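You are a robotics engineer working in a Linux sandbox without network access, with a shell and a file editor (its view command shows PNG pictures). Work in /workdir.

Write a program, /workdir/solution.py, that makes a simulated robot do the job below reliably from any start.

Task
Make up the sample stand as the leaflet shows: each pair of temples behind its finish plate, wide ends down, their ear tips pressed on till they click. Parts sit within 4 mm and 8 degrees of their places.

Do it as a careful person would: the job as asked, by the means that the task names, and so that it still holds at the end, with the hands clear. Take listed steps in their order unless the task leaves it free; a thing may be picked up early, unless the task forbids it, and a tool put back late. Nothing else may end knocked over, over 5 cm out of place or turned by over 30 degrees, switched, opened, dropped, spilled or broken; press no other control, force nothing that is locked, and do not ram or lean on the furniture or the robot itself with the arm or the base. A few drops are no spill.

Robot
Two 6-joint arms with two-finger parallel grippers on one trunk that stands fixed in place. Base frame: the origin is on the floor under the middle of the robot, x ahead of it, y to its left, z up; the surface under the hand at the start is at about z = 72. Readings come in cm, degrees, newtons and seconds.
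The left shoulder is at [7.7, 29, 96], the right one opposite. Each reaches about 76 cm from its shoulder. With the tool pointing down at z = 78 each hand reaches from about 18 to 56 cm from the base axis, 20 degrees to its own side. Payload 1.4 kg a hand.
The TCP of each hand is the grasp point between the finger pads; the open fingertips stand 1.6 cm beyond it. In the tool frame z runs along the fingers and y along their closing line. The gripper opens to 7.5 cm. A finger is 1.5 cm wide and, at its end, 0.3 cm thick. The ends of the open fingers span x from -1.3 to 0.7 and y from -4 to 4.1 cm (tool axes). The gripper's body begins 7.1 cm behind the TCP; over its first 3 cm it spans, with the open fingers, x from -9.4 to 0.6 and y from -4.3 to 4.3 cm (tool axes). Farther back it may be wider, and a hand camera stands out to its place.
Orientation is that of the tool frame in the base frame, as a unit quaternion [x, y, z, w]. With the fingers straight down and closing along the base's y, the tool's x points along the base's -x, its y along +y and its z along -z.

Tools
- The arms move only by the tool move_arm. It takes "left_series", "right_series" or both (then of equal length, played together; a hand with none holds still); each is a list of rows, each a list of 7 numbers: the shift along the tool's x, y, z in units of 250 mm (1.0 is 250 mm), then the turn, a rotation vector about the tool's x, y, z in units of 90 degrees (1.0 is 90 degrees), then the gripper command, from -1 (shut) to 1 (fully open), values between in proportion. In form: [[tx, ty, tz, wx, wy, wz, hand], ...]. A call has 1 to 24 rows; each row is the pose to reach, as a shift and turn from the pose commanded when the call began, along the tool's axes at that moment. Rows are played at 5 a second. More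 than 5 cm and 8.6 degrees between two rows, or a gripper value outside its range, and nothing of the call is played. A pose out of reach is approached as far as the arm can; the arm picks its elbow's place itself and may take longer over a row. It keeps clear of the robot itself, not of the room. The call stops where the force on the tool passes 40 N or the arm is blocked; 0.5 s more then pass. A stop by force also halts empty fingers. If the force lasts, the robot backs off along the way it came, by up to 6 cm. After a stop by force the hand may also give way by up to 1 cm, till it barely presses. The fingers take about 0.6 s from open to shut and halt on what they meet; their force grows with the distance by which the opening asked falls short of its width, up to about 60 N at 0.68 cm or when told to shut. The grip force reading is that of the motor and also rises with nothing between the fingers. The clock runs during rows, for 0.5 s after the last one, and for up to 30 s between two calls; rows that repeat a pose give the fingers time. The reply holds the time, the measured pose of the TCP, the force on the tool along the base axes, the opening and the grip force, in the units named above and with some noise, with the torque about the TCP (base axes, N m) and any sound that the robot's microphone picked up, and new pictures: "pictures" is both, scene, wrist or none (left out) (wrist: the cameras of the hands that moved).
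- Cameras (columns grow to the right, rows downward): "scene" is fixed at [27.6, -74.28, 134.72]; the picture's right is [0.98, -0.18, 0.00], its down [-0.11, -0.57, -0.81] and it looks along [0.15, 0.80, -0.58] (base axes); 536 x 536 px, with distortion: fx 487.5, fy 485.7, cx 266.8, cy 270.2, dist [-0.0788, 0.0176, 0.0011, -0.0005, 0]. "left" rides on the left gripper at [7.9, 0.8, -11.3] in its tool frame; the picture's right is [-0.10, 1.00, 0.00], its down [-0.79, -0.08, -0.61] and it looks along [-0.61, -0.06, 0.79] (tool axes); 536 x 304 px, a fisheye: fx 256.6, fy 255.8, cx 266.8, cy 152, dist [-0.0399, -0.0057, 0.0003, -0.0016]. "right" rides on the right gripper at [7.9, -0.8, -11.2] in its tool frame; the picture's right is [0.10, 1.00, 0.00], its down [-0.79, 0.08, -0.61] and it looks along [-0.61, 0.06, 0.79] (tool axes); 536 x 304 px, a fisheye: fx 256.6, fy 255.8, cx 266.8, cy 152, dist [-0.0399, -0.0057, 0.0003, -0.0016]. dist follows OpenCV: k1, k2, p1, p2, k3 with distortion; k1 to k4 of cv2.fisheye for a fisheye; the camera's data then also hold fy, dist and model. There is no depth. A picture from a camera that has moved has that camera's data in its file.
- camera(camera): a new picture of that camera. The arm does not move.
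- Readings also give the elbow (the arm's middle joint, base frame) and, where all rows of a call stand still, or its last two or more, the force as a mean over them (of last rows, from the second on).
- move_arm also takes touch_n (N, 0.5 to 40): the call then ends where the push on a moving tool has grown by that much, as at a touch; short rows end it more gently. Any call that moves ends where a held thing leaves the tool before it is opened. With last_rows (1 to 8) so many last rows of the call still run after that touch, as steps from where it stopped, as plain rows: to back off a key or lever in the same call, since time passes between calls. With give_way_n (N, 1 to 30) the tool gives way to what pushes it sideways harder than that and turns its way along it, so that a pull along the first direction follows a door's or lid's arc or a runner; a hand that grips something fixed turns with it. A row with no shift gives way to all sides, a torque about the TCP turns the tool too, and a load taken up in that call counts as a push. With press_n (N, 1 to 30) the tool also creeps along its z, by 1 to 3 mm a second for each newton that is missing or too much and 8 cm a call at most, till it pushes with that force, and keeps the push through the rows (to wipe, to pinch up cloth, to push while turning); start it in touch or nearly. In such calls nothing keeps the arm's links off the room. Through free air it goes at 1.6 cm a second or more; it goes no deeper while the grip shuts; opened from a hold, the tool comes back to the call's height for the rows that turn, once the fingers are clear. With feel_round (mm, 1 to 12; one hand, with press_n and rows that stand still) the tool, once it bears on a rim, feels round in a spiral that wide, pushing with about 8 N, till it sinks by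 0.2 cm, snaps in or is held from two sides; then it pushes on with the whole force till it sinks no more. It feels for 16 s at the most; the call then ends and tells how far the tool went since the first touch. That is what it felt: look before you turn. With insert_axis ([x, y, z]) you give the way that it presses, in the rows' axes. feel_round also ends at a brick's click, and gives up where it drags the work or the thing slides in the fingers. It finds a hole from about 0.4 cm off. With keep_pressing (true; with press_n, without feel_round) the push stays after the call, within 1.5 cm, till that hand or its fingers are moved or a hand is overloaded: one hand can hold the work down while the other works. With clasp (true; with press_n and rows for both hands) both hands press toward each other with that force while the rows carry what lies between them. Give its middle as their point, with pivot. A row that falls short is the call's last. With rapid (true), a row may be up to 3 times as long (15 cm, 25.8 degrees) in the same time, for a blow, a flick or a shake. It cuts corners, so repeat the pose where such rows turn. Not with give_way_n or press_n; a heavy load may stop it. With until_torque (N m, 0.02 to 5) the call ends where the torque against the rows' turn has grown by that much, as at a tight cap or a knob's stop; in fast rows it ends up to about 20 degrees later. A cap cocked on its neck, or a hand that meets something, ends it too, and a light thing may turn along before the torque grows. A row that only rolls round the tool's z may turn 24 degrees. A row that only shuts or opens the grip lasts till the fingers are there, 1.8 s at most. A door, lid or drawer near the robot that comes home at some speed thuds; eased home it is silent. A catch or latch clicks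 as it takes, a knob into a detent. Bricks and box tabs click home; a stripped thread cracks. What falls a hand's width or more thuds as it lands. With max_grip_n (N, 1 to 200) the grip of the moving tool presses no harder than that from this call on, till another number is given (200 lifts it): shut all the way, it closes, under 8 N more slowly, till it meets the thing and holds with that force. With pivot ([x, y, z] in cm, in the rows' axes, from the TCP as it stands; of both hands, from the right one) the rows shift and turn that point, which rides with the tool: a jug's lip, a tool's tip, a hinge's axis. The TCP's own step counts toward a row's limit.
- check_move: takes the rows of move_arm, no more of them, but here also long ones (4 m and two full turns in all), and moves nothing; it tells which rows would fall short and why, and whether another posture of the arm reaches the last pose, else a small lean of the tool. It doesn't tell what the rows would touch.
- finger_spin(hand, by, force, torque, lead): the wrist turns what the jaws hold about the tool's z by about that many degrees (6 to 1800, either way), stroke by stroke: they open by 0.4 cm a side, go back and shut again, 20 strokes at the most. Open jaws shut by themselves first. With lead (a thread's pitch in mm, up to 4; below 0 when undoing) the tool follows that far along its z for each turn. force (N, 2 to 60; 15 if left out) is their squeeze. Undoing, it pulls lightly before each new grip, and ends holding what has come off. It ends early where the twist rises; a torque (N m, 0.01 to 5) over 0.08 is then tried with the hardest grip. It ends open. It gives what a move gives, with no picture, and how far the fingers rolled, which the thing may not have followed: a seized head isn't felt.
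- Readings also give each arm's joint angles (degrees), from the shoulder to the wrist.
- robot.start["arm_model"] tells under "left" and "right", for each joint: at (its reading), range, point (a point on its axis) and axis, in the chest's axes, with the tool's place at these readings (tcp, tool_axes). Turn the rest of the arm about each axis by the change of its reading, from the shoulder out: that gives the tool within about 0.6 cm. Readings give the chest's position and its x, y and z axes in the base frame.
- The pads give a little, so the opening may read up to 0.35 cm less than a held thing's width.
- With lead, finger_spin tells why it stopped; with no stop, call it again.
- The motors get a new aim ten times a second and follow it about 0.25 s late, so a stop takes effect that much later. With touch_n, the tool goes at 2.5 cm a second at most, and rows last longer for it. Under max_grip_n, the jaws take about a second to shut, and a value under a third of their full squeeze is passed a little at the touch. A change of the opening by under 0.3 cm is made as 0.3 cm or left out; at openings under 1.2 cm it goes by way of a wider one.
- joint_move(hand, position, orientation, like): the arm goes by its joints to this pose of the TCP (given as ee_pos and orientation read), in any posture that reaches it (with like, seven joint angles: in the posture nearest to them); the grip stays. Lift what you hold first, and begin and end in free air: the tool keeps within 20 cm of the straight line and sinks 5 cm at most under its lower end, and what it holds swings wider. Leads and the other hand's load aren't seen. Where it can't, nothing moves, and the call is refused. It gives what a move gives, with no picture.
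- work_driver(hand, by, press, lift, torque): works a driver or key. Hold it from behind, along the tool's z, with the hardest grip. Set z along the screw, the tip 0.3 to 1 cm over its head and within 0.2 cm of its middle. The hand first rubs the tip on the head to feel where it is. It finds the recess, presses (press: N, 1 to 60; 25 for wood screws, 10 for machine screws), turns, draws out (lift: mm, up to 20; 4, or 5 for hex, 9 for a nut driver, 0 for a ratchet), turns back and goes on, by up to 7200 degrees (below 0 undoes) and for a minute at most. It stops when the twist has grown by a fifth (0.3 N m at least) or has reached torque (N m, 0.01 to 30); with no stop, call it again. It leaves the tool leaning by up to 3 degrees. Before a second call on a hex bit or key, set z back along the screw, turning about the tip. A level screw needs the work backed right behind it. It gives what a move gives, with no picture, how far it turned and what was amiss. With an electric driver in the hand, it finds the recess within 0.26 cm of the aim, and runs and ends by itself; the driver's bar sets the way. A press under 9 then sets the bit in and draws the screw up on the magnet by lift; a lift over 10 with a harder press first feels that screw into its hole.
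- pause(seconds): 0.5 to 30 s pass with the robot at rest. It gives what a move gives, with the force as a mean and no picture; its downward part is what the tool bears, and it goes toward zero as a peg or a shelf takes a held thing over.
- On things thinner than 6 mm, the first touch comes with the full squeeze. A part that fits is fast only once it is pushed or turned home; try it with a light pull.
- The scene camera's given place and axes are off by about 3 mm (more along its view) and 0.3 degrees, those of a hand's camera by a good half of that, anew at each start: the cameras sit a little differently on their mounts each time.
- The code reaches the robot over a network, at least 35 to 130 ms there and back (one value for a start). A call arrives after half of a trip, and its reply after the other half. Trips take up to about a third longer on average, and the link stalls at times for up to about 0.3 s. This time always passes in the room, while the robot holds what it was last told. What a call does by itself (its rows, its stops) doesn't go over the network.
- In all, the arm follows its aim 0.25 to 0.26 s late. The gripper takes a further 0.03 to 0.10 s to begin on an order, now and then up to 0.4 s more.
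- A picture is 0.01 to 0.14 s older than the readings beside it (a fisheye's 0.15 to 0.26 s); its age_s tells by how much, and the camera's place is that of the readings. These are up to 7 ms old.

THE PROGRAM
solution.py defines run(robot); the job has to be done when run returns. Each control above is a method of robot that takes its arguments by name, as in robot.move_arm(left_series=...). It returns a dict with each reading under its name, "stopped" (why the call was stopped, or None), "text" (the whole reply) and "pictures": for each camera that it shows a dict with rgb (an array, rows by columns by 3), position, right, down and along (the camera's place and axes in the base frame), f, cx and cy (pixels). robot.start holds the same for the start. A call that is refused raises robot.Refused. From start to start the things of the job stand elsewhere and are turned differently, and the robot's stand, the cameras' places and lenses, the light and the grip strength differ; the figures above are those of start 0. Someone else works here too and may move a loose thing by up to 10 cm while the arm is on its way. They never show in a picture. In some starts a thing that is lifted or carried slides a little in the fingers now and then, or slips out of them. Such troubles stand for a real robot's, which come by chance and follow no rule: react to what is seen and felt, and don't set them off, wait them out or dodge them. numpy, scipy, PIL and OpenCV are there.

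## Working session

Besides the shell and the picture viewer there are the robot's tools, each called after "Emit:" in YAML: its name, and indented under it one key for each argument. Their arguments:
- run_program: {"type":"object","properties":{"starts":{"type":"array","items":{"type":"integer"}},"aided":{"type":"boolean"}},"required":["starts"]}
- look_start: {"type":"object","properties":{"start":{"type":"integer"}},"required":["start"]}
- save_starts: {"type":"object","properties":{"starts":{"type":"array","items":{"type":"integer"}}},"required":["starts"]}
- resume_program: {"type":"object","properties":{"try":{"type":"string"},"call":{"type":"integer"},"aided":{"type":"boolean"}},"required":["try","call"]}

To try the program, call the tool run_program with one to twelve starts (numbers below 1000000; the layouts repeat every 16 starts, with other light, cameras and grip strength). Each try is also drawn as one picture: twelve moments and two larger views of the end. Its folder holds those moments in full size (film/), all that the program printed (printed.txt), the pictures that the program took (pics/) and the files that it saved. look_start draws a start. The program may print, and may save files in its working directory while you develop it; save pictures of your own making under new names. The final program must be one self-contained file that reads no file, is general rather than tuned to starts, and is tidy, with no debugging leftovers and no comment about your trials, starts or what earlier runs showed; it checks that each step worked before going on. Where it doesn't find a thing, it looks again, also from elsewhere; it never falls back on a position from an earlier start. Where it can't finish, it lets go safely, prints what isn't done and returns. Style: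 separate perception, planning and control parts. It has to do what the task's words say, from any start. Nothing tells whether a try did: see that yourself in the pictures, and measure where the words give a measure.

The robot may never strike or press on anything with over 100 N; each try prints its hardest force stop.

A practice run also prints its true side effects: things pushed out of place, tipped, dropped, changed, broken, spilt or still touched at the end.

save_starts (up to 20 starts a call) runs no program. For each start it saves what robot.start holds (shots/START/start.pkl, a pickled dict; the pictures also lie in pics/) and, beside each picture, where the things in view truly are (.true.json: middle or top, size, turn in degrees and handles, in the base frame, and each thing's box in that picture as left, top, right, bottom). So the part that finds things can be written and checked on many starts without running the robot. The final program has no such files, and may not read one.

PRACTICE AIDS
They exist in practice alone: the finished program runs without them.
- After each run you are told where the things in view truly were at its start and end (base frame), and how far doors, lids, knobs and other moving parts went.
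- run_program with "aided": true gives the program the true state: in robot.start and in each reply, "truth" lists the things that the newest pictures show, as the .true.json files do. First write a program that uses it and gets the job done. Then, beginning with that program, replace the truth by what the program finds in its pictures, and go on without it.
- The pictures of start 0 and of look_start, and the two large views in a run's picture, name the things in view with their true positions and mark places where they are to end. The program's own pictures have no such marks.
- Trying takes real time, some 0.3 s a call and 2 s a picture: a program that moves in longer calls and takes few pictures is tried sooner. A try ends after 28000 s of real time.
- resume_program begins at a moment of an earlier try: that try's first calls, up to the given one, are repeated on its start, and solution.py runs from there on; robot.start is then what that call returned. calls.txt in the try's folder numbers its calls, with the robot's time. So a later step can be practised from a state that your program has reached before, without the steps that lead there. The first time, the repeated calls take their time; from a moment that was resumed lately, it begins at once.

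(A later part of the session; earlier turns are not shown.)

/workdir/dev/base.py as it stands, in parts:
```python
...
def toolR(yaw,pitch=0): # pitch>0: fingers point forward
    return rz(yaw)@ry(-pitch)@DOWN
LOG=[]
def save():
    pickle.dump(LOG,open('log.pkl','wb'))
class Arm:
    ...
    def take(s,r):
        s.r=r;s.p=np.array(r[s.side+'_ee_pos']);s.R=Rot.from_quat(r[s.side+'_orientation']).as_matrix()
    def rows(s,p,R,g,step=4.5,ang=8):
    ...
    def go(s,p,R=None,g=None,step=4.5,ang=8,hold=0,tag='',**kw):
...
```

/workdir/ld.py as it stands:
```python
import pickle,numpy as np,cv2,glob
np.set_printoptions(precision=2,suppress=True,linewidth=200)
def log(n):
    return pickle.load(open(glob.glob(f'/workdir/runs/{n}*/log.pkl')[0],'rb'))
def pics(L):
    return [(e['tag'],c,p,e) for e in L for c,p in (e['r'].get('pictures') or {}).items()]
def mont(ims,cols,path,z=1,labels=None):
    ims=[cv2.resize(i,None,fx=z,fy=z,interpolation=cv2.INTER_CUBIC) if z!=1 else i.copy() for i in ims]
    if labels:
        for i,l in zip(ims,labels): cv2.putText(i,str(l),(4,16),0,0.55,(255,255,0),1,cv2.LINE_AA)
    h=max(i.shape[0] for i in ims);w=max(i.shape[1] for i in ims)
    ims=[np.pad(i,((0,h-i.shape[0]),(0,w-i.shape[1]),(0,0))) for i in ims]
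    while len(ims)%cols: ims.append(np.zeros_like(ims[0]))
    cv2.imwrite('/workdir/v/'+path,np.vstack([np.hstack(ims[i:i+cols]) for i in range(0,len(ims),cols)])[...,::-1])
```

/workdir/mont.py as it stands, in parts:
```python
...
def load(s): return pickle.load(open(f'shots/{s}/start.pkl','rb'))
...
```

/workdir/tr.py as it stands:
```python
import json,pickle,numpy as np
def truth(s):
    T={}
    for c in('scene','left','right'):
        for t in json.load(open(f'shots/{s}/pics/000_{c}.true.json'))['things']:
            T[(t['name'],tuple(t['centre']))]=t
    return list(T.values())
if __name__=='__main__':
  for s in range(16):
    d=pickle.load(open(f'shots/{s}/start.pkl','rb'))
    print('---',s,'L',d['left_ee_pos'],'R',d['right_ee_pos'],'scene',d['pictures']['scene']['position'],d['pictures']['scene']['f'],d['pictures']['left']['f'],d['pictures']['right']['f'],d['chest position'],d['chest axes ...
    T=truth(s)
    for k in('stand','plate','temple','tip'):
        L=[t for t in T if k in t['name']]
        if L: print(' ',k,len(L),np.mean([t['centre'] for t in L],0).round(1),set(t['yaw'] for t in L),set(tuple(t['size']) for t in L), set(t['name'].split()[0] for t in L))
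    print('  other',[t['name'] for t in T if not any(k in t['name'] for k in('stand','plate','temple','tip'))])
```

View /workdir/v/a.png

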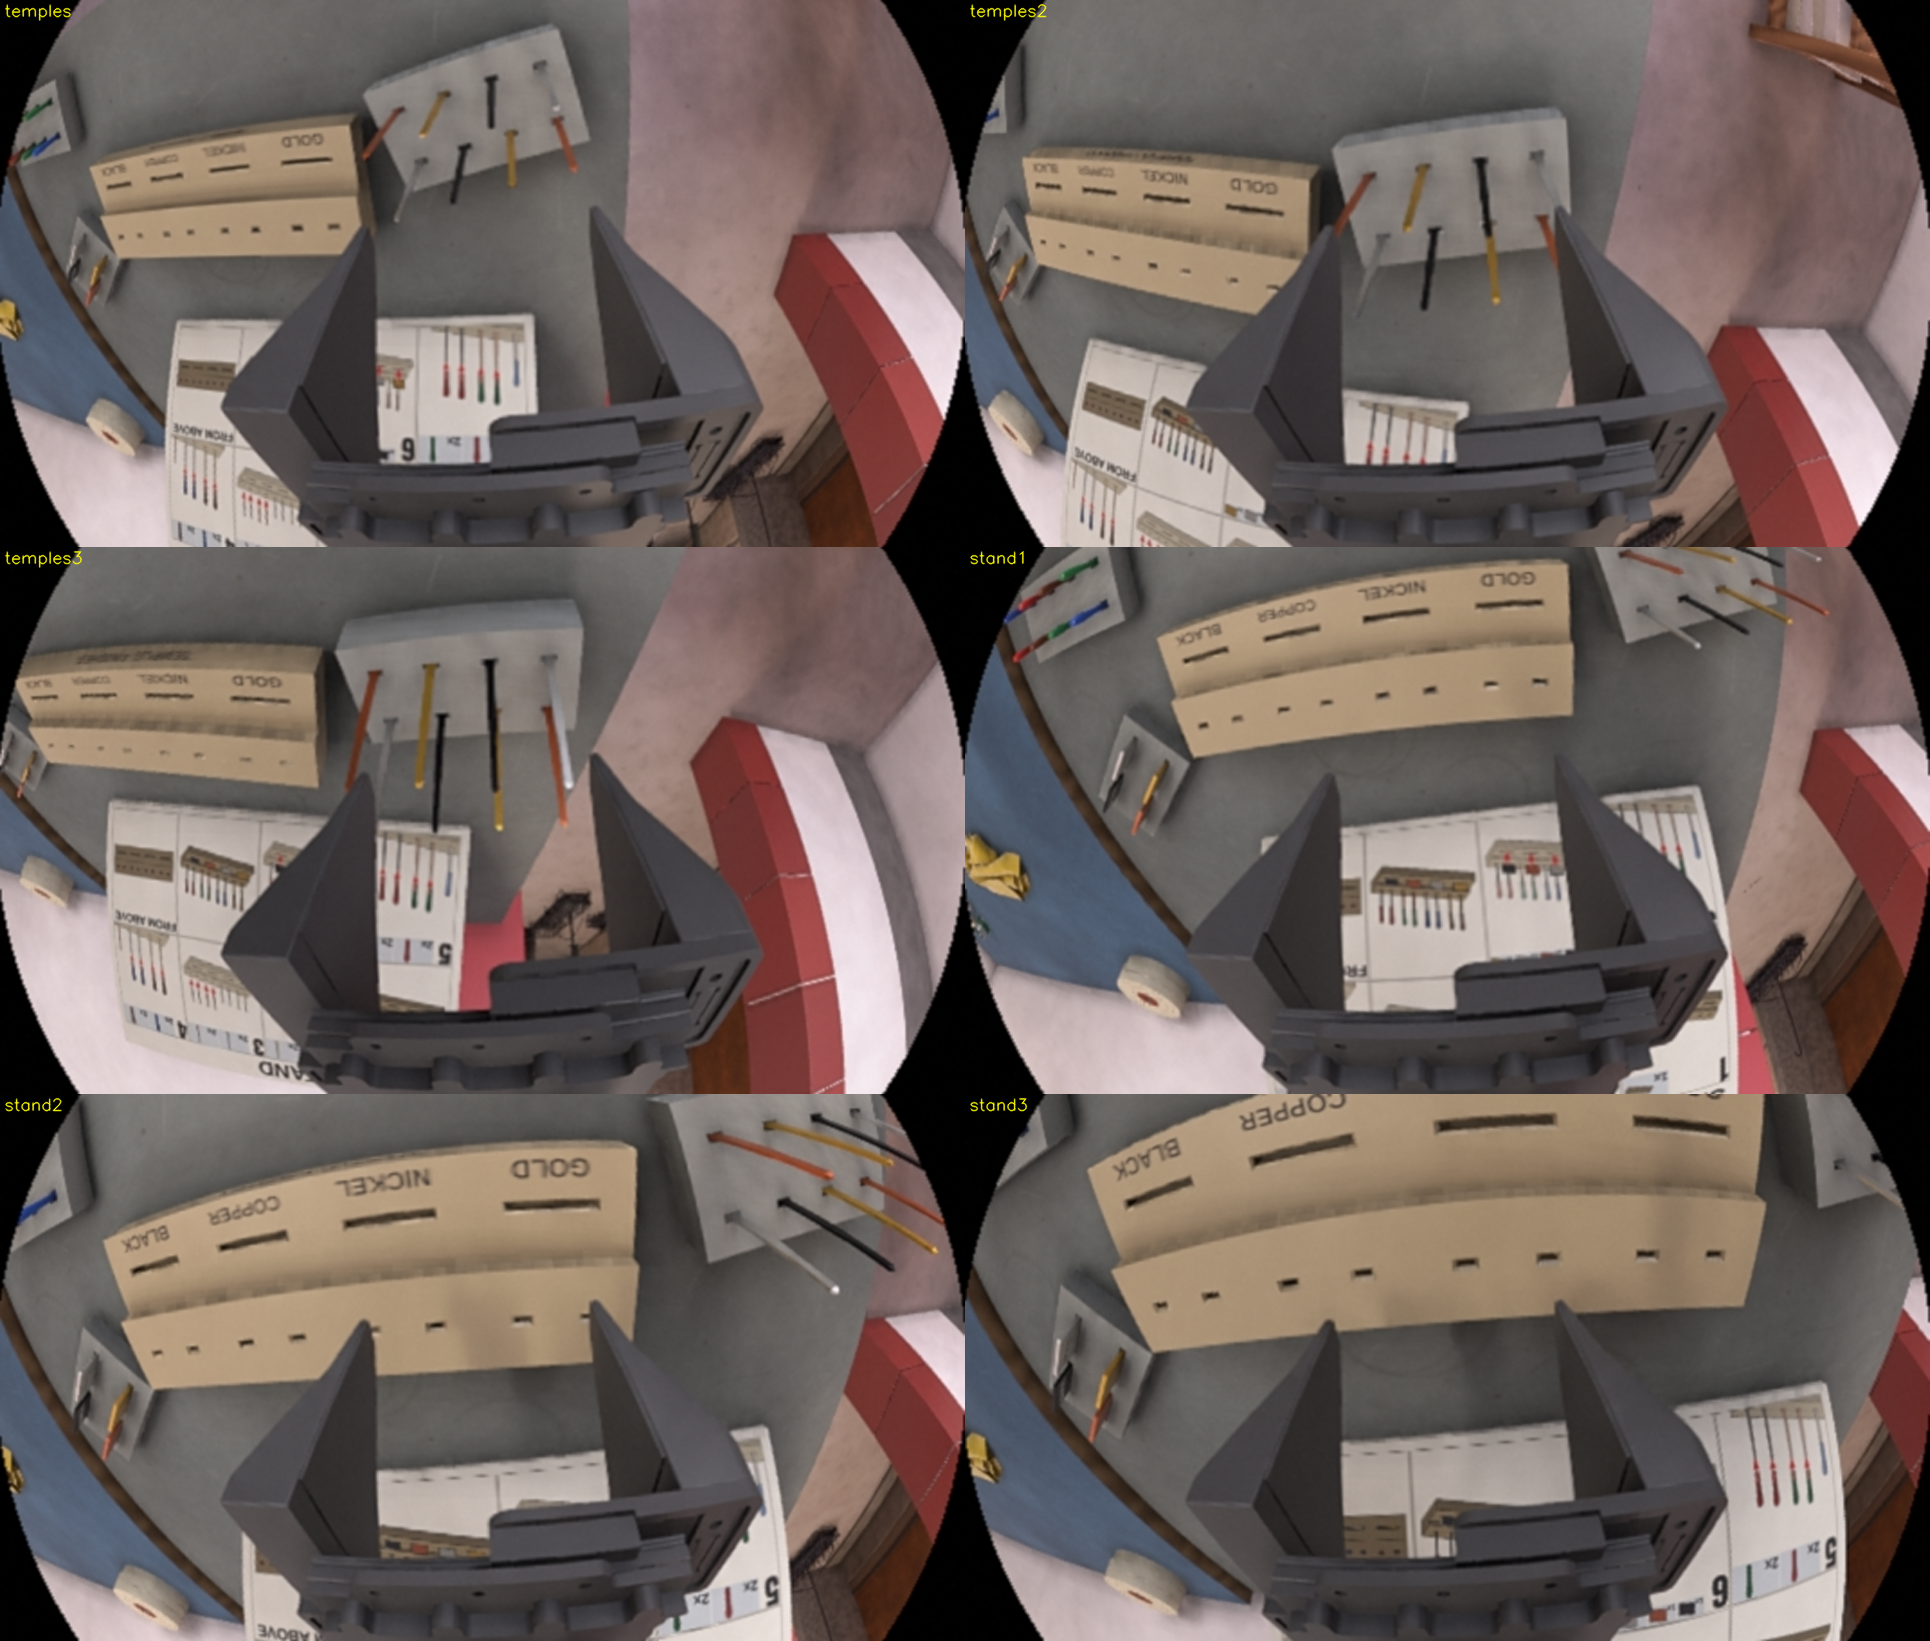

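View /workdir/v/b.png

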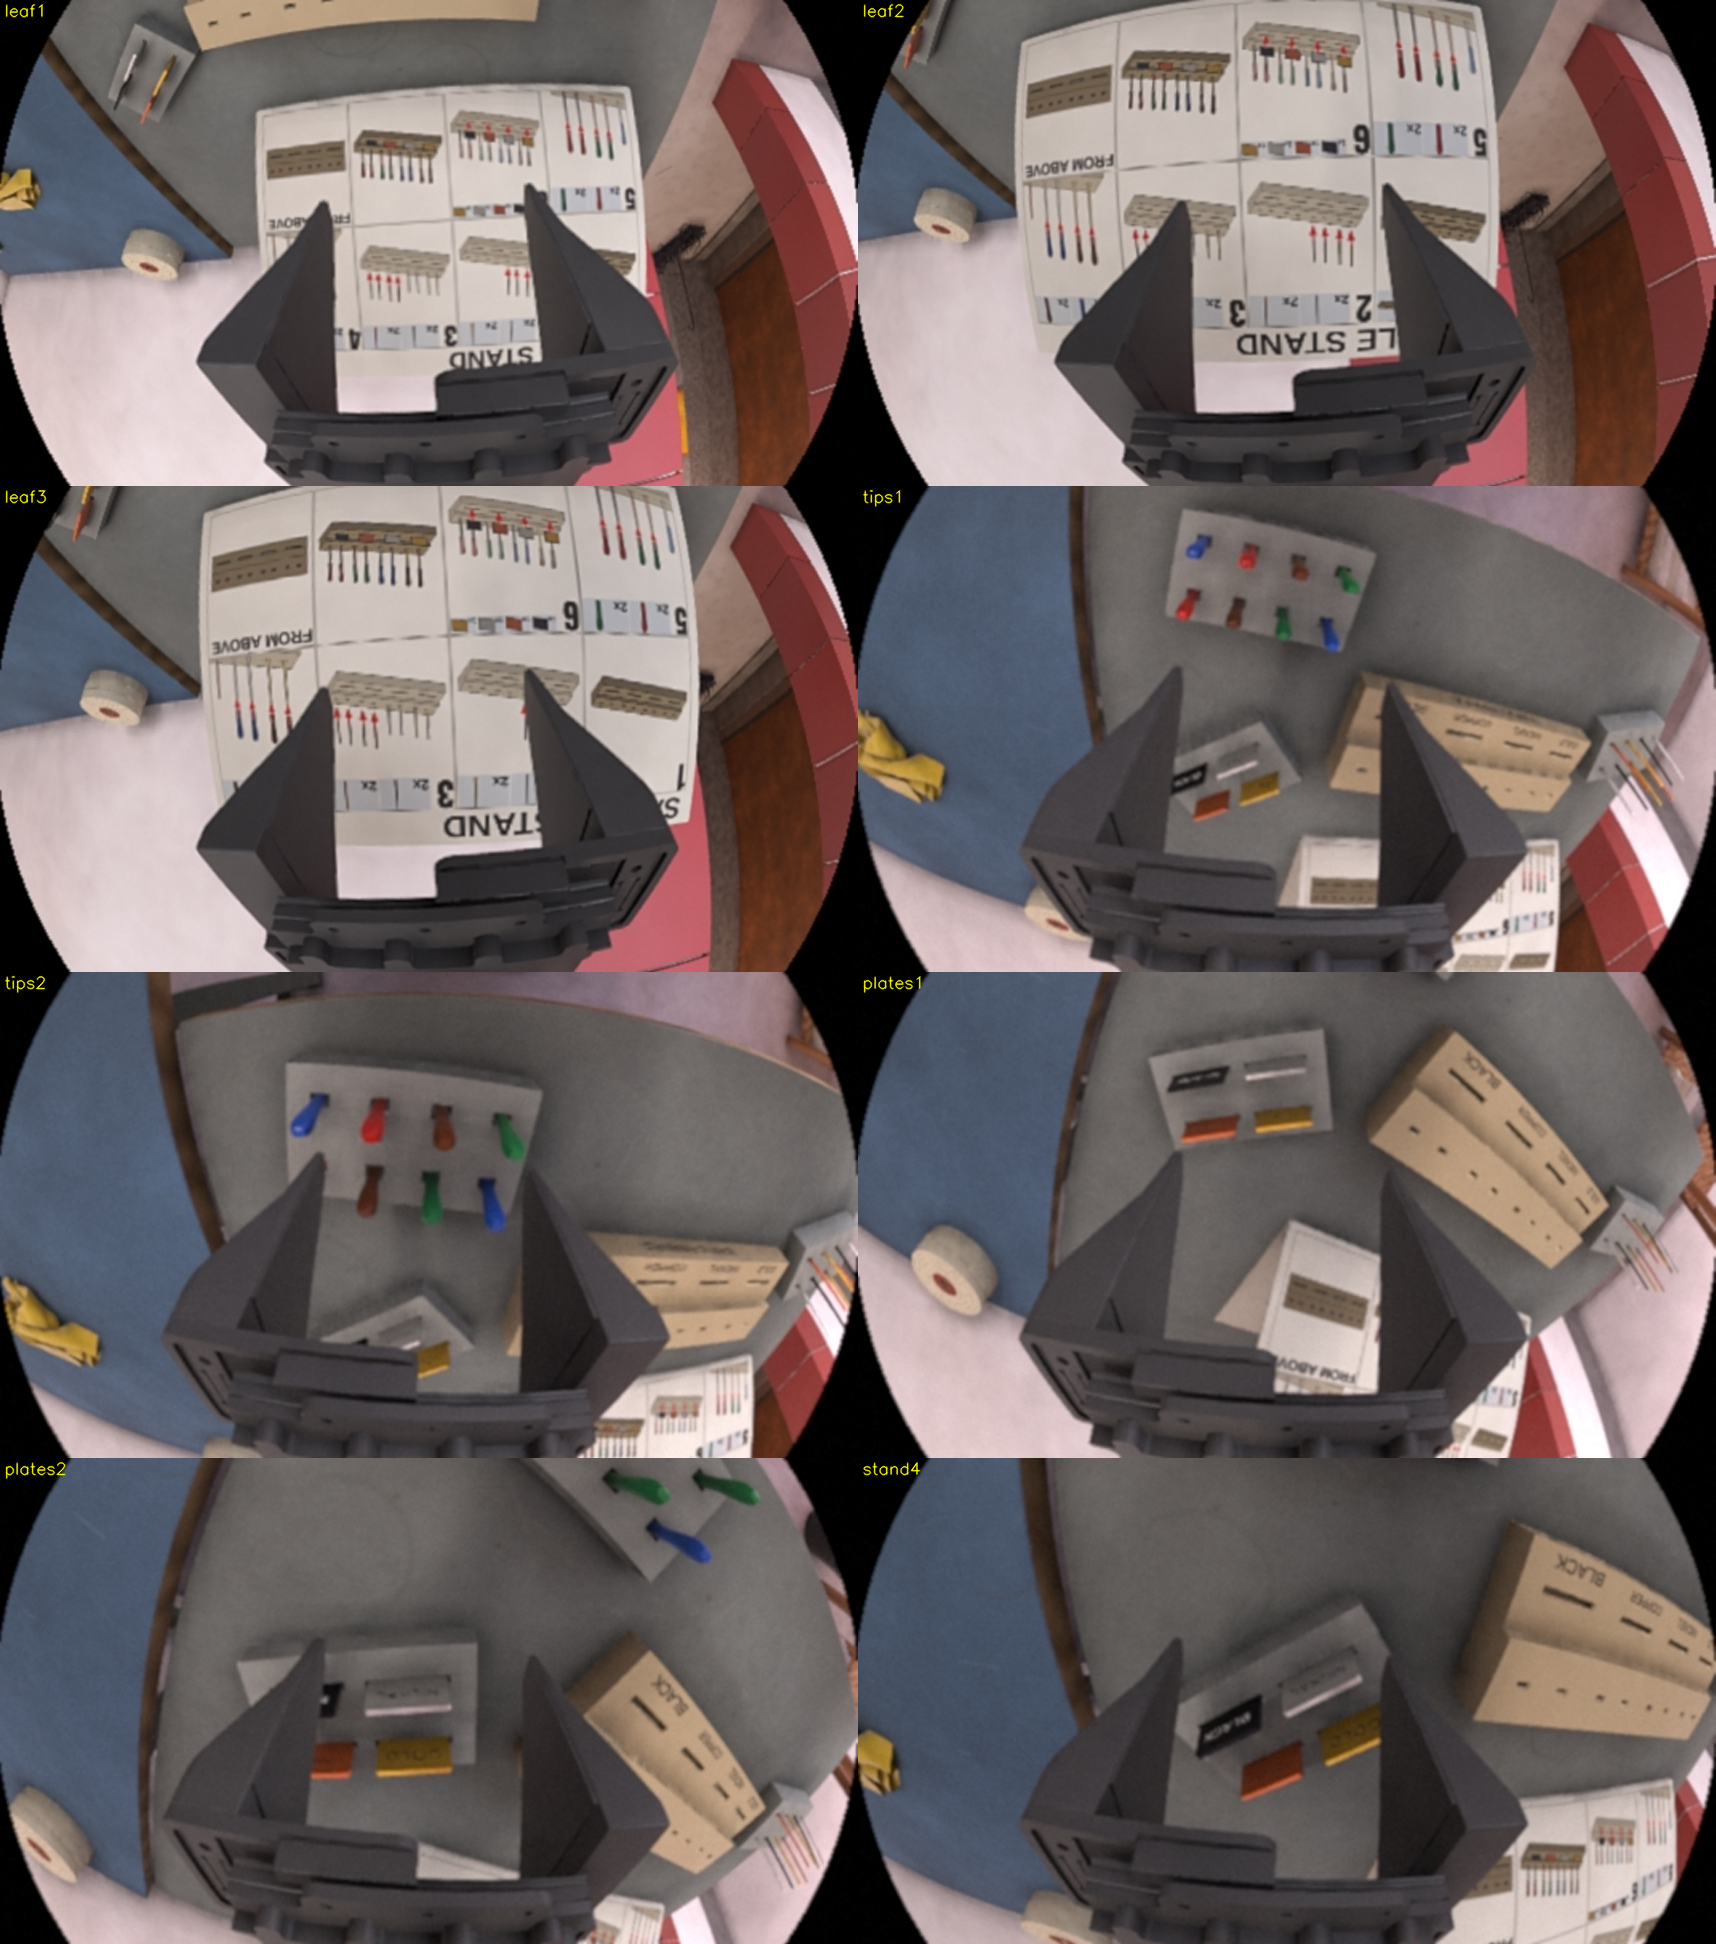

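```bash
cd /workdir; cat > kin0.py <<'E'
import numpy as np
from scipy.spatial.transform import Rotation as Rot
def fk(m,q,chest=np.array([0,0,96.])):
    R=np.array(m['tool_axes']).T;p=np.array(m['tcp'])
    for i in range(6,-1,-1):
        a=np.array(m['axis'][i])
        if not a.any(): continue
        r=Rot.from_rotvec(a/np.linalg.norm(a)*np.radians(q[i]-m['at'][i])).as_matrix();c=np.array(m['point'][i])
        p=r@(p-c)+c;R=r@R
    return p+chest,R
E
python3 - <<'E'
from ld import *
from kin0 import *
L=log('004');S=pickle.load(open('shots/1/start.pkl','rb'))
for e in L:
    if e['r'].get('pictures'): 
        s=e['side'];p,R=fk(S['arm_model'][s],e['r'][s+'_joint angles'])
        pc=e['r']['pictures'][s];Rm=Rot.from_quat(e['r'][s+'_orientation']).as_matrix()
        print(p-e['r'][s+'_ee_pos'],Rot.from_matrix(R@Rm.T).as_rotvec(degrees=True),Rm.T@(pc['position']-e['r'][s+'_ee_pos']),(Rm.T@np.c_[pc['right'],pc['down'],pc['along']]).T.ravel().round(3).tolist(),pc['age_s'])
print(repr(pc['position']),pc['right'].tolist())
for side in('left','right'):
  for s in (0,1,5):
    m=pickle.load(open(f'shots/{s}/start.pkl','rb'))['arm_model'][side]
    p,R=fk(m,[0,0,0,90,90,90,0]);print(side,p,R.ravel())
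P=pics(L)
im=[p['rgb'] for t,c,p,e in P if t=='leaf2'][0][::-1,::-1]
mont([im[130:304,125:445]],1,'a.png',5)
E
```

```text
[ 0.02  0.02 -0.02] [ 0.08  0.   -0.04] [  7.95   0.69 -11.29] [-0.093, 0.996, -0.0, -0.79, -0.074, -0.609, -0.607, -0.057, 0.793] 0.251
[ 0.03 -0.01  0.03] [ 0.02 -0.14 -0.  ] [  7.85   0.67 -11.23] [-0.089, 0.996, 0.001, -0.777, -0.069, -0.626, -0.623, -0.056, 0.78] 0.234
[ 0.01 -0.03  0.02] [-0.04 -0.11 -0.07] [  7.69   0.75 -11.  ] [-0.096, 0.995, -0.002, -0.774, -0.076, -0.629, -0.626, -0.059, 0.778] 0.251
[ 0.02  0.03 -0.03] [0.   0.11 0.  ] [  8.05   0.72 -11.4 ] [-0.094, 0.996, -0.001, -0.795, -0.076, -0.602, -0.599, -0.056, 0.798] 0.243
[-0.    0.03 -0.01] [-0.04  0.06  0.1 ] [  7.77   0.79 -11.15] [-0.098, 0.995, 0.001, -0.781, -0.076, -0.62, -0.617, -0.062, 0.785] 0.24
[ 0.05  0.02 -0.01] [0.03 0.03 0.07] [  8.07   0.74 -11.51] [-0.092, 0.996, -0.005, -0.796, -0.077, -0.6, -0.598, -0.052, 0.8] 0.237
[-0.01 -0.02  0.01] [-0.08 -0.02 -0.04] [  7.88   0.8  -11.22] [-0.096, 0.995, -0.002, -0.784, -0.077, -0.616, -0.613, -0.057, 0.788] 0.228
[ 0.01 -0.01  0.05] [ 0.01 -0.09 -0.05] [  7.92   0.86 -11.4 ] [-0.102, 0.995, 0.0, -0.789, -0.081, -0.609, -0.606, -0.062, 0.793] 0.245
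[ 0.01 -0.01 -0.06] [-0.01  0.09  0.07] [  7.97   0.78 -11.32] [-0.096, 0.995, -0.004, -0.79, -0.079, -0.608, -0.605, -0.055, 0.794] 0.251
[-0.06 -0.01 -0.01] [-0.03  0.04  0.12] [  7.94  -0.68 -11.22] [0.092, 0.996, 0.0, -0.786, 0.073, -0.614, -0.611, 0.057, 0.789] 0.193
[ 0.   -0.    0.03] [ 0.03 -0.06  0.13] [  7.78  -0.64 -11.02] [0.093, 0.996, -0.008, -0.778, 0.068, -0.624, -0.621, 0.064, 0.781] 0.176
[-0.01 -0.02  0.01] [0.05 0.05 0.04] [  7.99  -0.84 -11.27] [0.103, 0.995, -0.001, -0.789, 0.081, -0.609, -0.605, 0.063, 0.793] 0.187
[ 0.01 -0.04  0.02] [-0.01 -0.09  0.03] [  7.77  -0.83 -11.03] [0.101, 0.995, 0.005, -0.778, 0.082, -0.624, -0.621, 0.059, 0.782] 0.194
[-0.06 -0.05 -0.01] [-0.04  0.07 -0.06] [  7.88  -0.76 -11.08] [0.098, 0.995, -0.001, -0.782, 0.076, -0.619, -0.616, 0.061, 0.785] 0.188
array([ 39.59, -17.76,  90.13]) [-0.0378, 0.9993, 0.0051]
left [ 28.1   30.01 104.37] [-1.  0.  0.  0.  1.  0. -0.  0. -1.]
left [ 28.11  30.   104.37] [-1. -0.  0. -0.  1.  0. -0.  0. -1.]
left [ 28.09  30.   104.37] [-1.  0. -0.  0.  1.  0.  0.  0. -1.]
right [ 28.1  -30.   104.37] [-1. -0. -0. -0.  1. -0.  0. -0. -1.]
right [ 28.1  -30.   104.37] [-1.  0. -0.  0.  1.  0.  0.  0. -1.]
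right [ 28.09 -30.   104.37] [-1. -0. -0. -0.  1. -0.  0.  0. -1.]
```

Emit:
save_starts:
  starts: [16,17,22,25,33,1001,5006]

```text
shots/16: start.pkl, pics/000_scene.true.json, pics/000_right.true.json, pics/000_left.true.json
shots/17: start.pkl, pics/000_scene.true.json, pics/000_right.true.json, pics/000_left.true.json
shots/22: start.pkl, pics/000_scene.true.json, pics/000_right.true.json, pics/000_left.true.json
shots/25: start.pkl, pics/000_scene.true.json, pics/000_right.true.json, pics/000_left.true.json
shots/33: start.pkl, pics/000_scene.true.json, pics/000_right.true.json, pics/000_left.true.json
shots/1001: start.pkl, pics/000_scene.true.json, pics/000_right.true.json, pics/000_left.true.json
shots/5006: start.pkl, pics/000_scene.true.json, pics/000_right.true.json, pics/000_left.true.json
```

View /workdir/v/a.png

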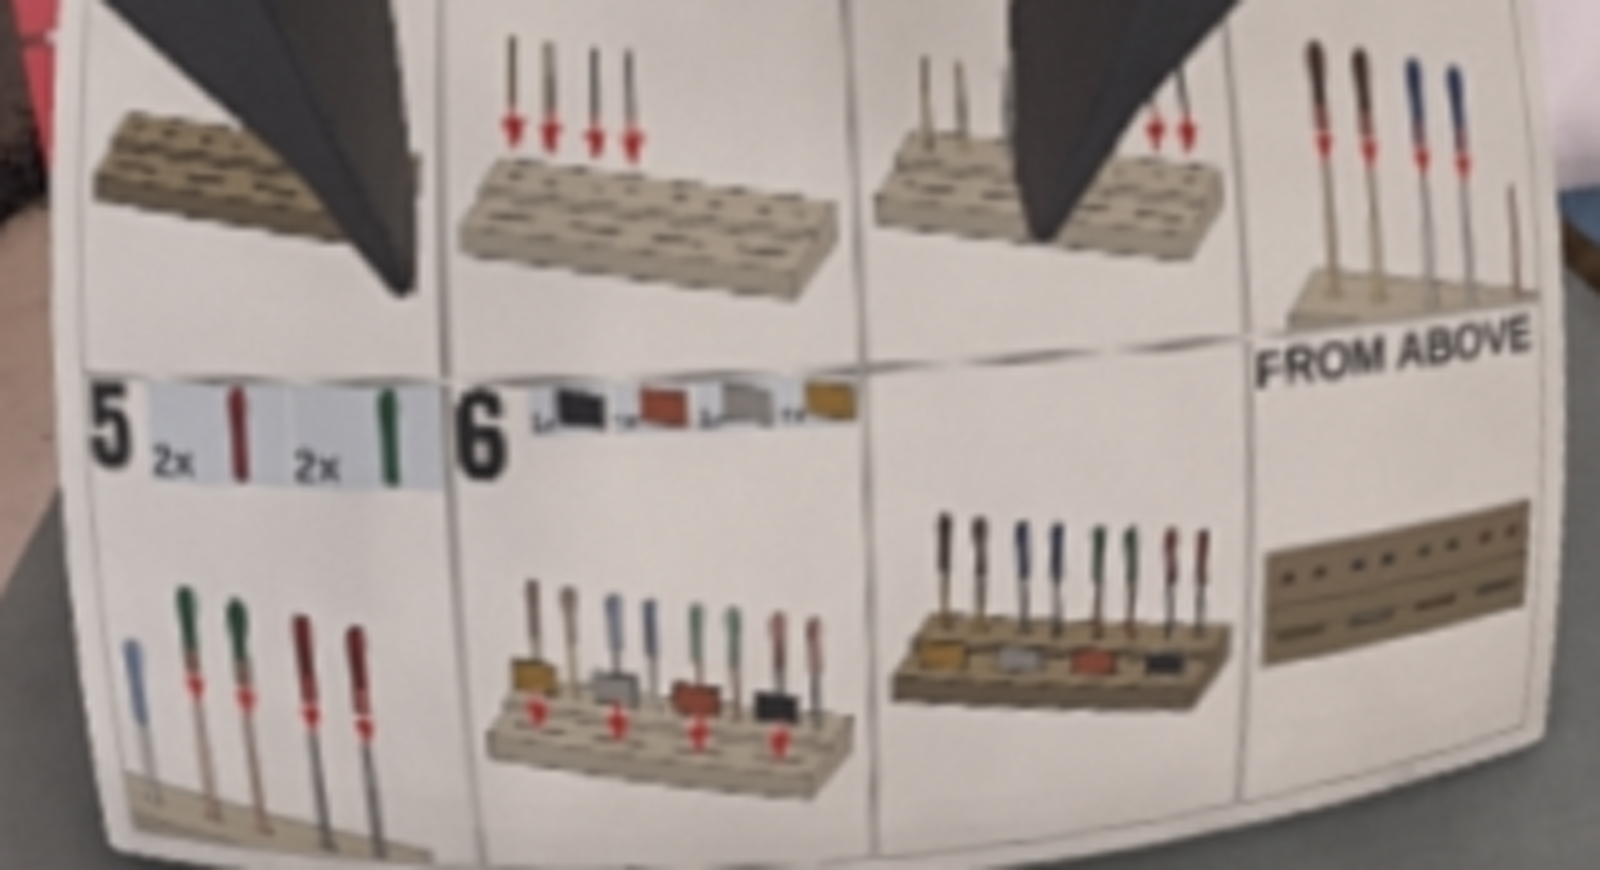

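```bash
cd /workdir; python3 - <<'E'
from tr import *
for s in (0,16,1,17,33,6,22,9,25,1001,14,5006):
    d=pickle.load(open(f'shots/{s}/start.pkl','rb'))
    T=truth(s)
    print(s,'L',d['left_ee_pos'],'R',d['right_ee_pos'],'scene',d['pictures']['scene']['position'],d['pictures']['scene']['f'],[(t['centre'],t['yaw']) for t in T if 'stand' in t['name'] or 'gold f' in t['name']])
from kin0 import *
m=pickle.load(open('shots/0/start.pkl','rb'))['arm_model']
for side in m:
    mm=m[side];q=[0,0,0,90,90,90,0]
    pts=[np.array(p) for p in mm['point']];ax=[np.array(a) for a in mm['axis']]
    for k in range(7):
        p=pts[k];a=ax[k]
        for i in range(k-1,-1,-1):
            b=ax[i]
            if not b.any(): continue
            r=Rot.from_rotvec(b/np.linalg.norm(b)*np.radians(q[i]-mm['at'][i])).as_matrix()
            p=r@(p-pts[i])+pts[i];a=r@a
        print(side,k,p.round(2),a.round(3))
E
```

```text
0 L [30.76, 13.14, 99.44] R [37.22, -22.74, 94.54] scene [ 27.6  -74.28 134.72] 487.5 [([53.5, 2.6, 73.9], -85.0), ([60.9, -21.5, 74.8], -84.0)]
16 L [30.54, 13.64, 97.8] R [28.71, -16.68, 100.21] scene [  2.31 -69.81 183.98] 655.9 [([53.5, 2.6, 73.9], -85.0), ([60.9, -21.5, 74.8], -84.0)]
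1 L [24.97, 48.11, 99.55] R [27.53, -44.3, 100.41] scene [ 13.84 -10.91 180.76] 425.9 [([48.6, 8.2, 73.9], -96.0), ([54.0, -13.1, 74.8], -56.0)]
17 L [24.99, 48.12, 101.21] R [27.65, -44.51, 97.06] scene [  1.81  17.04 176.86] 443.1 [([48.6, 8.2, 73.9], -96.0), ([54.0, -13.1, 74.8], -56.0)]
33 L [33.56, 20.71, 98.48] R [31.9, -8.97, 96.69] scene [ 19.51  27.43 172.34] 427.9 [([48.6, 8.2, 73.9], -96.0), ([54.0, -13.1, 74.8], -56.0)]
6 L [26.82, 45.68, 100.36] R [30.48, -13.29, 96.8] scene [ 10.15  22.59 177.43] 483.8 [([41.4, 1.5, 73.9], 163.0), ([53.1, -15.8, 74.8], -90.0)]
22 L [33.14, 51.41, 95.02] R [34.35, -19.15, 94.62] scene [ 11.61  17.06 181.26] 495.1 [([41.4, 1.5, 73.9], 163.0), ([53.1, -15.8, 74.8], -90.0)]
9 L [28.77, 56.19, 94.7] R [35.67, -48.22, 94.91] scene [ 25.01  -5.59 188.91] 438.5 [([51.6, 12.2, 73.9], 52.0), ([64.5, -9.6, 74.8], -77.0)]
25 L [28.93, 56.56, 94.78] R [35.36, -47.88, 94.84] scene [  6.53   6.42 183.56] 410.5 [([51.6, 12.2, 73.9], 52.0), ([64.5, -9.6, 74.8], -77.0)]
1001 L [28.85, 56.23, 94.64] R [35.41, -47.83, 94.9] scene [ 21.19   1.46 188.27] 361.6 [([51.6, 12.2, 73.9], 52.0), ([64.5, -9.6, 74.8], -77.0)]
14 L [33.75, 51.24, 94.77] R [25.6, -47.48, 99.84] scene [  9.82  -4.6  182.94] 369.2 [([50.3, 2.8, 73.9], -82.0), ([58.2, -22.7, 74.8], -90.0)]
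5006 L [27.15, 45.36, 99.67] R [25.61, -47.47, 98.2] scene [ 14.96 -10.32 181.24] 413.9 [([50.3, 2.8, 73.9], -82.0), ([58.2, -22.7, 74.8], -90.0)]
left 0 [ 6.   30.   -4.09] [ 0.  0. -1.]
left 1 [ 7.99 30.    0.  ] [0. 1. 0.]
left 2 [ 7.99 30.    0.  ] [0. 0. 0.]
left 3 [ 8.  30.  26.4] [0. 1. 0.]
left 4 [32.5 30.  32.4] [ 0.  1. -0.]
left 5 [36.45 30.   25.  ] [ 1. -0. -0.]
left 6 [32.51 30.   21.47] [-0. -0.  1.]
right 0 [  6.   -30.    -4.09] [0. 0. 1.]
right 1 [  8.   -29.99   0.  ] [-0.  1.  0.]
right 2 [  8.   -29.99   0.  ] [0. 0. 0.]
right 3 [  8.  -30.   26.4] [-0.  1.  0.]
right 4 [ 32.51 -30.    32.39] [-0.  1.  0.]
right 5 [ 36.45 -30.    24.99] [-1. -0.  0.]
right 6 [ 32.5  -30.    21.46] [-0. -0. -1.]
```

```bash
cd /workdir; cat > dev/kin.py <<'E'
import numpy as np
from scipy.spatial.transform import Rotation as Rot
def _r(axis,a):
    c,s=np.cos(np.radians(a)),np.sin(np.radians(a))
    return np.array({0:[[1,0,0],[0,c,-s],[0,s,c]],1:[[c,0,s],[0,1,0],[-s,0,c]],2:[[c,-s,0],[s,c,0],[0,0,1]]}[axis],float)
SG={'left':-1,'right':1}
D0=np.diag([-1.,1,-1])
def frames(side,q):
    s=SG[side];b=np.array([6,-30.*s,96])
    R1=_r(2,s*q[0]);p2=b+R1@[2,0,0]
    R2=R1@_r(1,q[1]);p3=p2+R2@[0,0,26.4]
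    R3=R2@_r(1,q[2]-90);p4=p3+R3@[24.5,0,6]
    R4=R3@_r(1,q[3]-90);w=p4+R4@[0,0,-7.4]
    R5=R4@_r(0,-s*(q[4]-90));R6=R5@_r(2,-s*q[5])
    p=w+R6@[-4.4,0,-16.63]
    return p,R6@D0,[b,p2,p3,p4,w,w],[s*R1[:,2],R1[:,1],R1[:,1],R1[:,1],-s*R4[:,0],-s*R5[:,2]]
def fk(side,q): return frames(side,q)[:2]
def jac(side,q):
    p,R,P,A=frames(side,q)
    return np.array([np.r_[np.cross(a,p-c),a] for c,a in zip(P,A)]).T   # cm/rad
def ik(side,p,R):
    s=SG[side];b=np.array([6,-30.*s,96]);R6=R@D0
    w=p-R6@[-4.4,0,-16.63]-b
    az=np.degrees(np.arctan2(w[1],w[0]));R1=_r(2,az);M=R1.T@R6
    ph=np.degrees(np.arctan2(M[0,2],M[2,2]));a5=np.degrees(np.arcsin(-M[1,2]));a6=np.degrees(np.arctan2(M[1,0],M[1,1]))
    v=R1.T@w+_r(1,ph)@[0,0,7.4]-[2,0,0]
    l1,l2=26.4,np.hypot(24.5,6);d=np.hypot(v[0],v[2]);c=(d*d-l1*l1-l2*l2)/(2*l1*l2)
    if abs(c)>1: return None
    e=np.arccos(c);q2=np.degrees(np.arctan2(v[0],v[2])-np.arctan2(l2*np.sin(e),l1+l2*c))
    q3=np.degrees(e+np.arctan2(6,24.5))
    return np.array([s*az,q2,q3,ph-q2-q3+180,90-s*a5,-s*a6])
def q6(r,side):
    q=r[side+'_joint angles'];return np.array([q[0],q[1],*q[3:]])
E
cat > dev/e2.py <<'E'
def run(robot):
    A=Arm(robot,'left');side='left'
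    rng=np.random.default_rng(0)
    import io,contextlib
    def cq(q,tag,**kw):
        with contextlib.redirect_stdout(io.StringIO()): A.go(*fk(side,q),tag=tag,**kw)
    def pause(t,tag):
        r=robot.pause(seconds=t);A.take(r);LOG.append(dict(tag=tag,side=side,cp=A.cp.copy(),cR=A.cR.copy(),r=r))
    try:
        t0=time.time()
        pause(1,'init')
        q0=ik(side,np.array([52,20,92.]),toolR(0,40))
        cq(q0,'go')
        for t in (.5,.5,1,2,5,10): pause(t,'creep')
        for amp in (4,):
          for sg in (1,-1):
            cq(q0+sg*amp,'step')
            for t in (.5,.5,1,3): pause(t,'creep')
        q=q0-4
        for i in range(16):
            q=q+0.4;cq(q,'up');pause(.5,'p')
        for i in range(16):
            q=q-0.4;cq(q,'down');pause(.5,'p')
        print(time.time()-t0)
        for i in range(10): robot.camera(camera='left')
        print(time.time()-t0)
        for i in range(5): robot.camera(camera='scene')
        print(time.time()-t0)
    finally: save()
E
cat dev/base.py dev/kin.py dev/e2.py > solution.py
python3 - <<'E'
import sys;sys.path.insert(0,'dev')
from kin import *
from ld import *
for e in log('004')[::3]:
    s=e['side'];q=q6(e['r'],s);p,R=fk(s,q);Rm=Rot.from_quat(e['r'][s+'_orientation']).as_matrix()
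    print(s,p-e['r'][s+'_ee_pos'],Rot.from_matrix(R@Rm.T).as_rotvec(degrees=True),ik(s,p,R)-q)
E
```

```text
left [ 0.01  0.02 -0.02] [ 0.08  0.01 -0.04] [-0.  0. -0.  0.  0. -0.]
left [ 0.03 -0.02  0.04] [ 0.02 -0.13 -0.  ] [ 0.  0.  0. -0.  0.  0.]
left [ 0.02 -0.02  0.02] [ 0.04 -0.06 -0.01] [-0.  0. -0.  0.  0. -0.]
left [-0.01  0.02  0.  ] [-0.04  0.07  0.1 ] [ 0. -0.  0. -0.  0.  0.]
left [ 0.04  0.02 -0.  ] [0.03 0.03 0.07] [ 0.  0. -0.  0.  0. -0.]
left [ 0.   -0.02  0.05] [ 0.01 -0.09 -0.05] [ 0. -0.  0.  0.  0.  0.]
left [-0.   -0.02 -0.06] [-0.01  0.09  0.07] [-0.  0. -0.  0.  0. -0.]
right [-0.06 -0.01 -0.01] [-0.02  0.03  0.12] [ 0. -0. -0.  0.  0.  0.]
right [-0.05 -0.02 -0.01] [-0.07  0.04 -0.04] [ 0. -0.  0. -0.  0.  0.]
right [ 0.01 -0.03  0.02] [-0.01 -0.1   0.03] [-0. -0.  0. -0.  0. -0.]
right [0.01 0.03 0.06] [-0.02  0.    0.05] [ 0. -0.  0. -0.  0.  0.]
right [-0.03  0.   -0.02] [0.02 0.09 0.01] [-0. -0.  0. -0.  0.  0.]
```

Emit:
run_program:
  starts: [1]

```text
start 1: the program ran to its end; ended at 105 s after 97 calls; force stops 0; side effects: none; picture: runs/006_start1/film.png
truly, at the start (base frame, cm): sample stand middle [48.6, 8.2, 73.9], turned -96.0 degrees; gold finish plate middle [54.0, -13.1, 74.8], turned -56.0 degrees; gold temple middle [46.7, 34.1, 78.4], turned -77.0 degrees; gold temple middle [43.5, 30.1, 78.4], turned -77.0 degrees; nickel finish plate middle [50.7, -15.4, 74.8], turned -56.0 degrees; nickel temple middle [42.4, 36.5, 78.4], turned -77.0 degrees; nickel temple middle [48.1, 27.9, 78.4], turned -77.0 degrees; copper finish plate middle [57.0, -17.6, 74.8], turned -56.0 degrees; copper temple middle [44.2, 27.0, 78.4], turned -77.0 degrees; copper temple middle [46.0, 37.3, 78.4],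 turned -77.0 degrees; black finish plate middle [53.7, -19.8, 74.8], turned -56.0 degrees; black temple middle [47.4, 31.0, 78.4], turned -77.0 degrees; black temple middle [43.1, 33.3, 78.4], turned -77.0 degrees; brown ear tip middle [32.8, -12.7, 76.0], turned -97.0 degrees; brown ear tip middle [36.4, -16.3, 76.0], turned -97.0 degrees; blue ear tip middle [37.1, -10.0, 76.0], turned -97.0 degrees
truly, at the end (base frame, cm): sample stand middle [48.6, 8.2, 73.9], turned -96.0 degrees; gold finish plate middle [54.0, -13.1, 74.8], turned -56.0 degrees; gold temple middle [46.7, 34.1, 78.4], turned -77.0 degrees; gold temple middle [43.5, 30.1, 78.4], turned -77.0 degrees; nickel finish plate middle [50.7, -15.4, 74.8], turned -56.0 degrees; nickel temple middle [42.4, 36.5, 78.4], turned -77.0 degrees; nickel temple middle [48.1, 27.9, 78.4], turned -77.0 degrees; copper finish plate middle [57.0, -17.6, 74.8], turned -56.0 degrees; copper temple middle [44.2, 27.0, 78.4], turned -77.0 degrees; copper temple middle [46.0, 37.3, 78.4], turned -77.0 degrees; black finish plate middle [53.7, -19.8, 74.8], turned -56.0 degrees; black temple middle [47.4, 31.0, 78.4], turned -77.0 degrees; black temple middle [43.1, 33.3, 78.4], turned -77.0 degrees; brown ear tip middle [32.8, -12.7, 76.0], turned -97.0 degrees; brown ear tip middle [36.4, -16.3, 76.0], turned -97.0 degrees; blue ear tip middle [37.1, -10.0, 76.0], turned -97.0 degrees
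103.70784521102905
116.0516676902771
121.60101103782654
```

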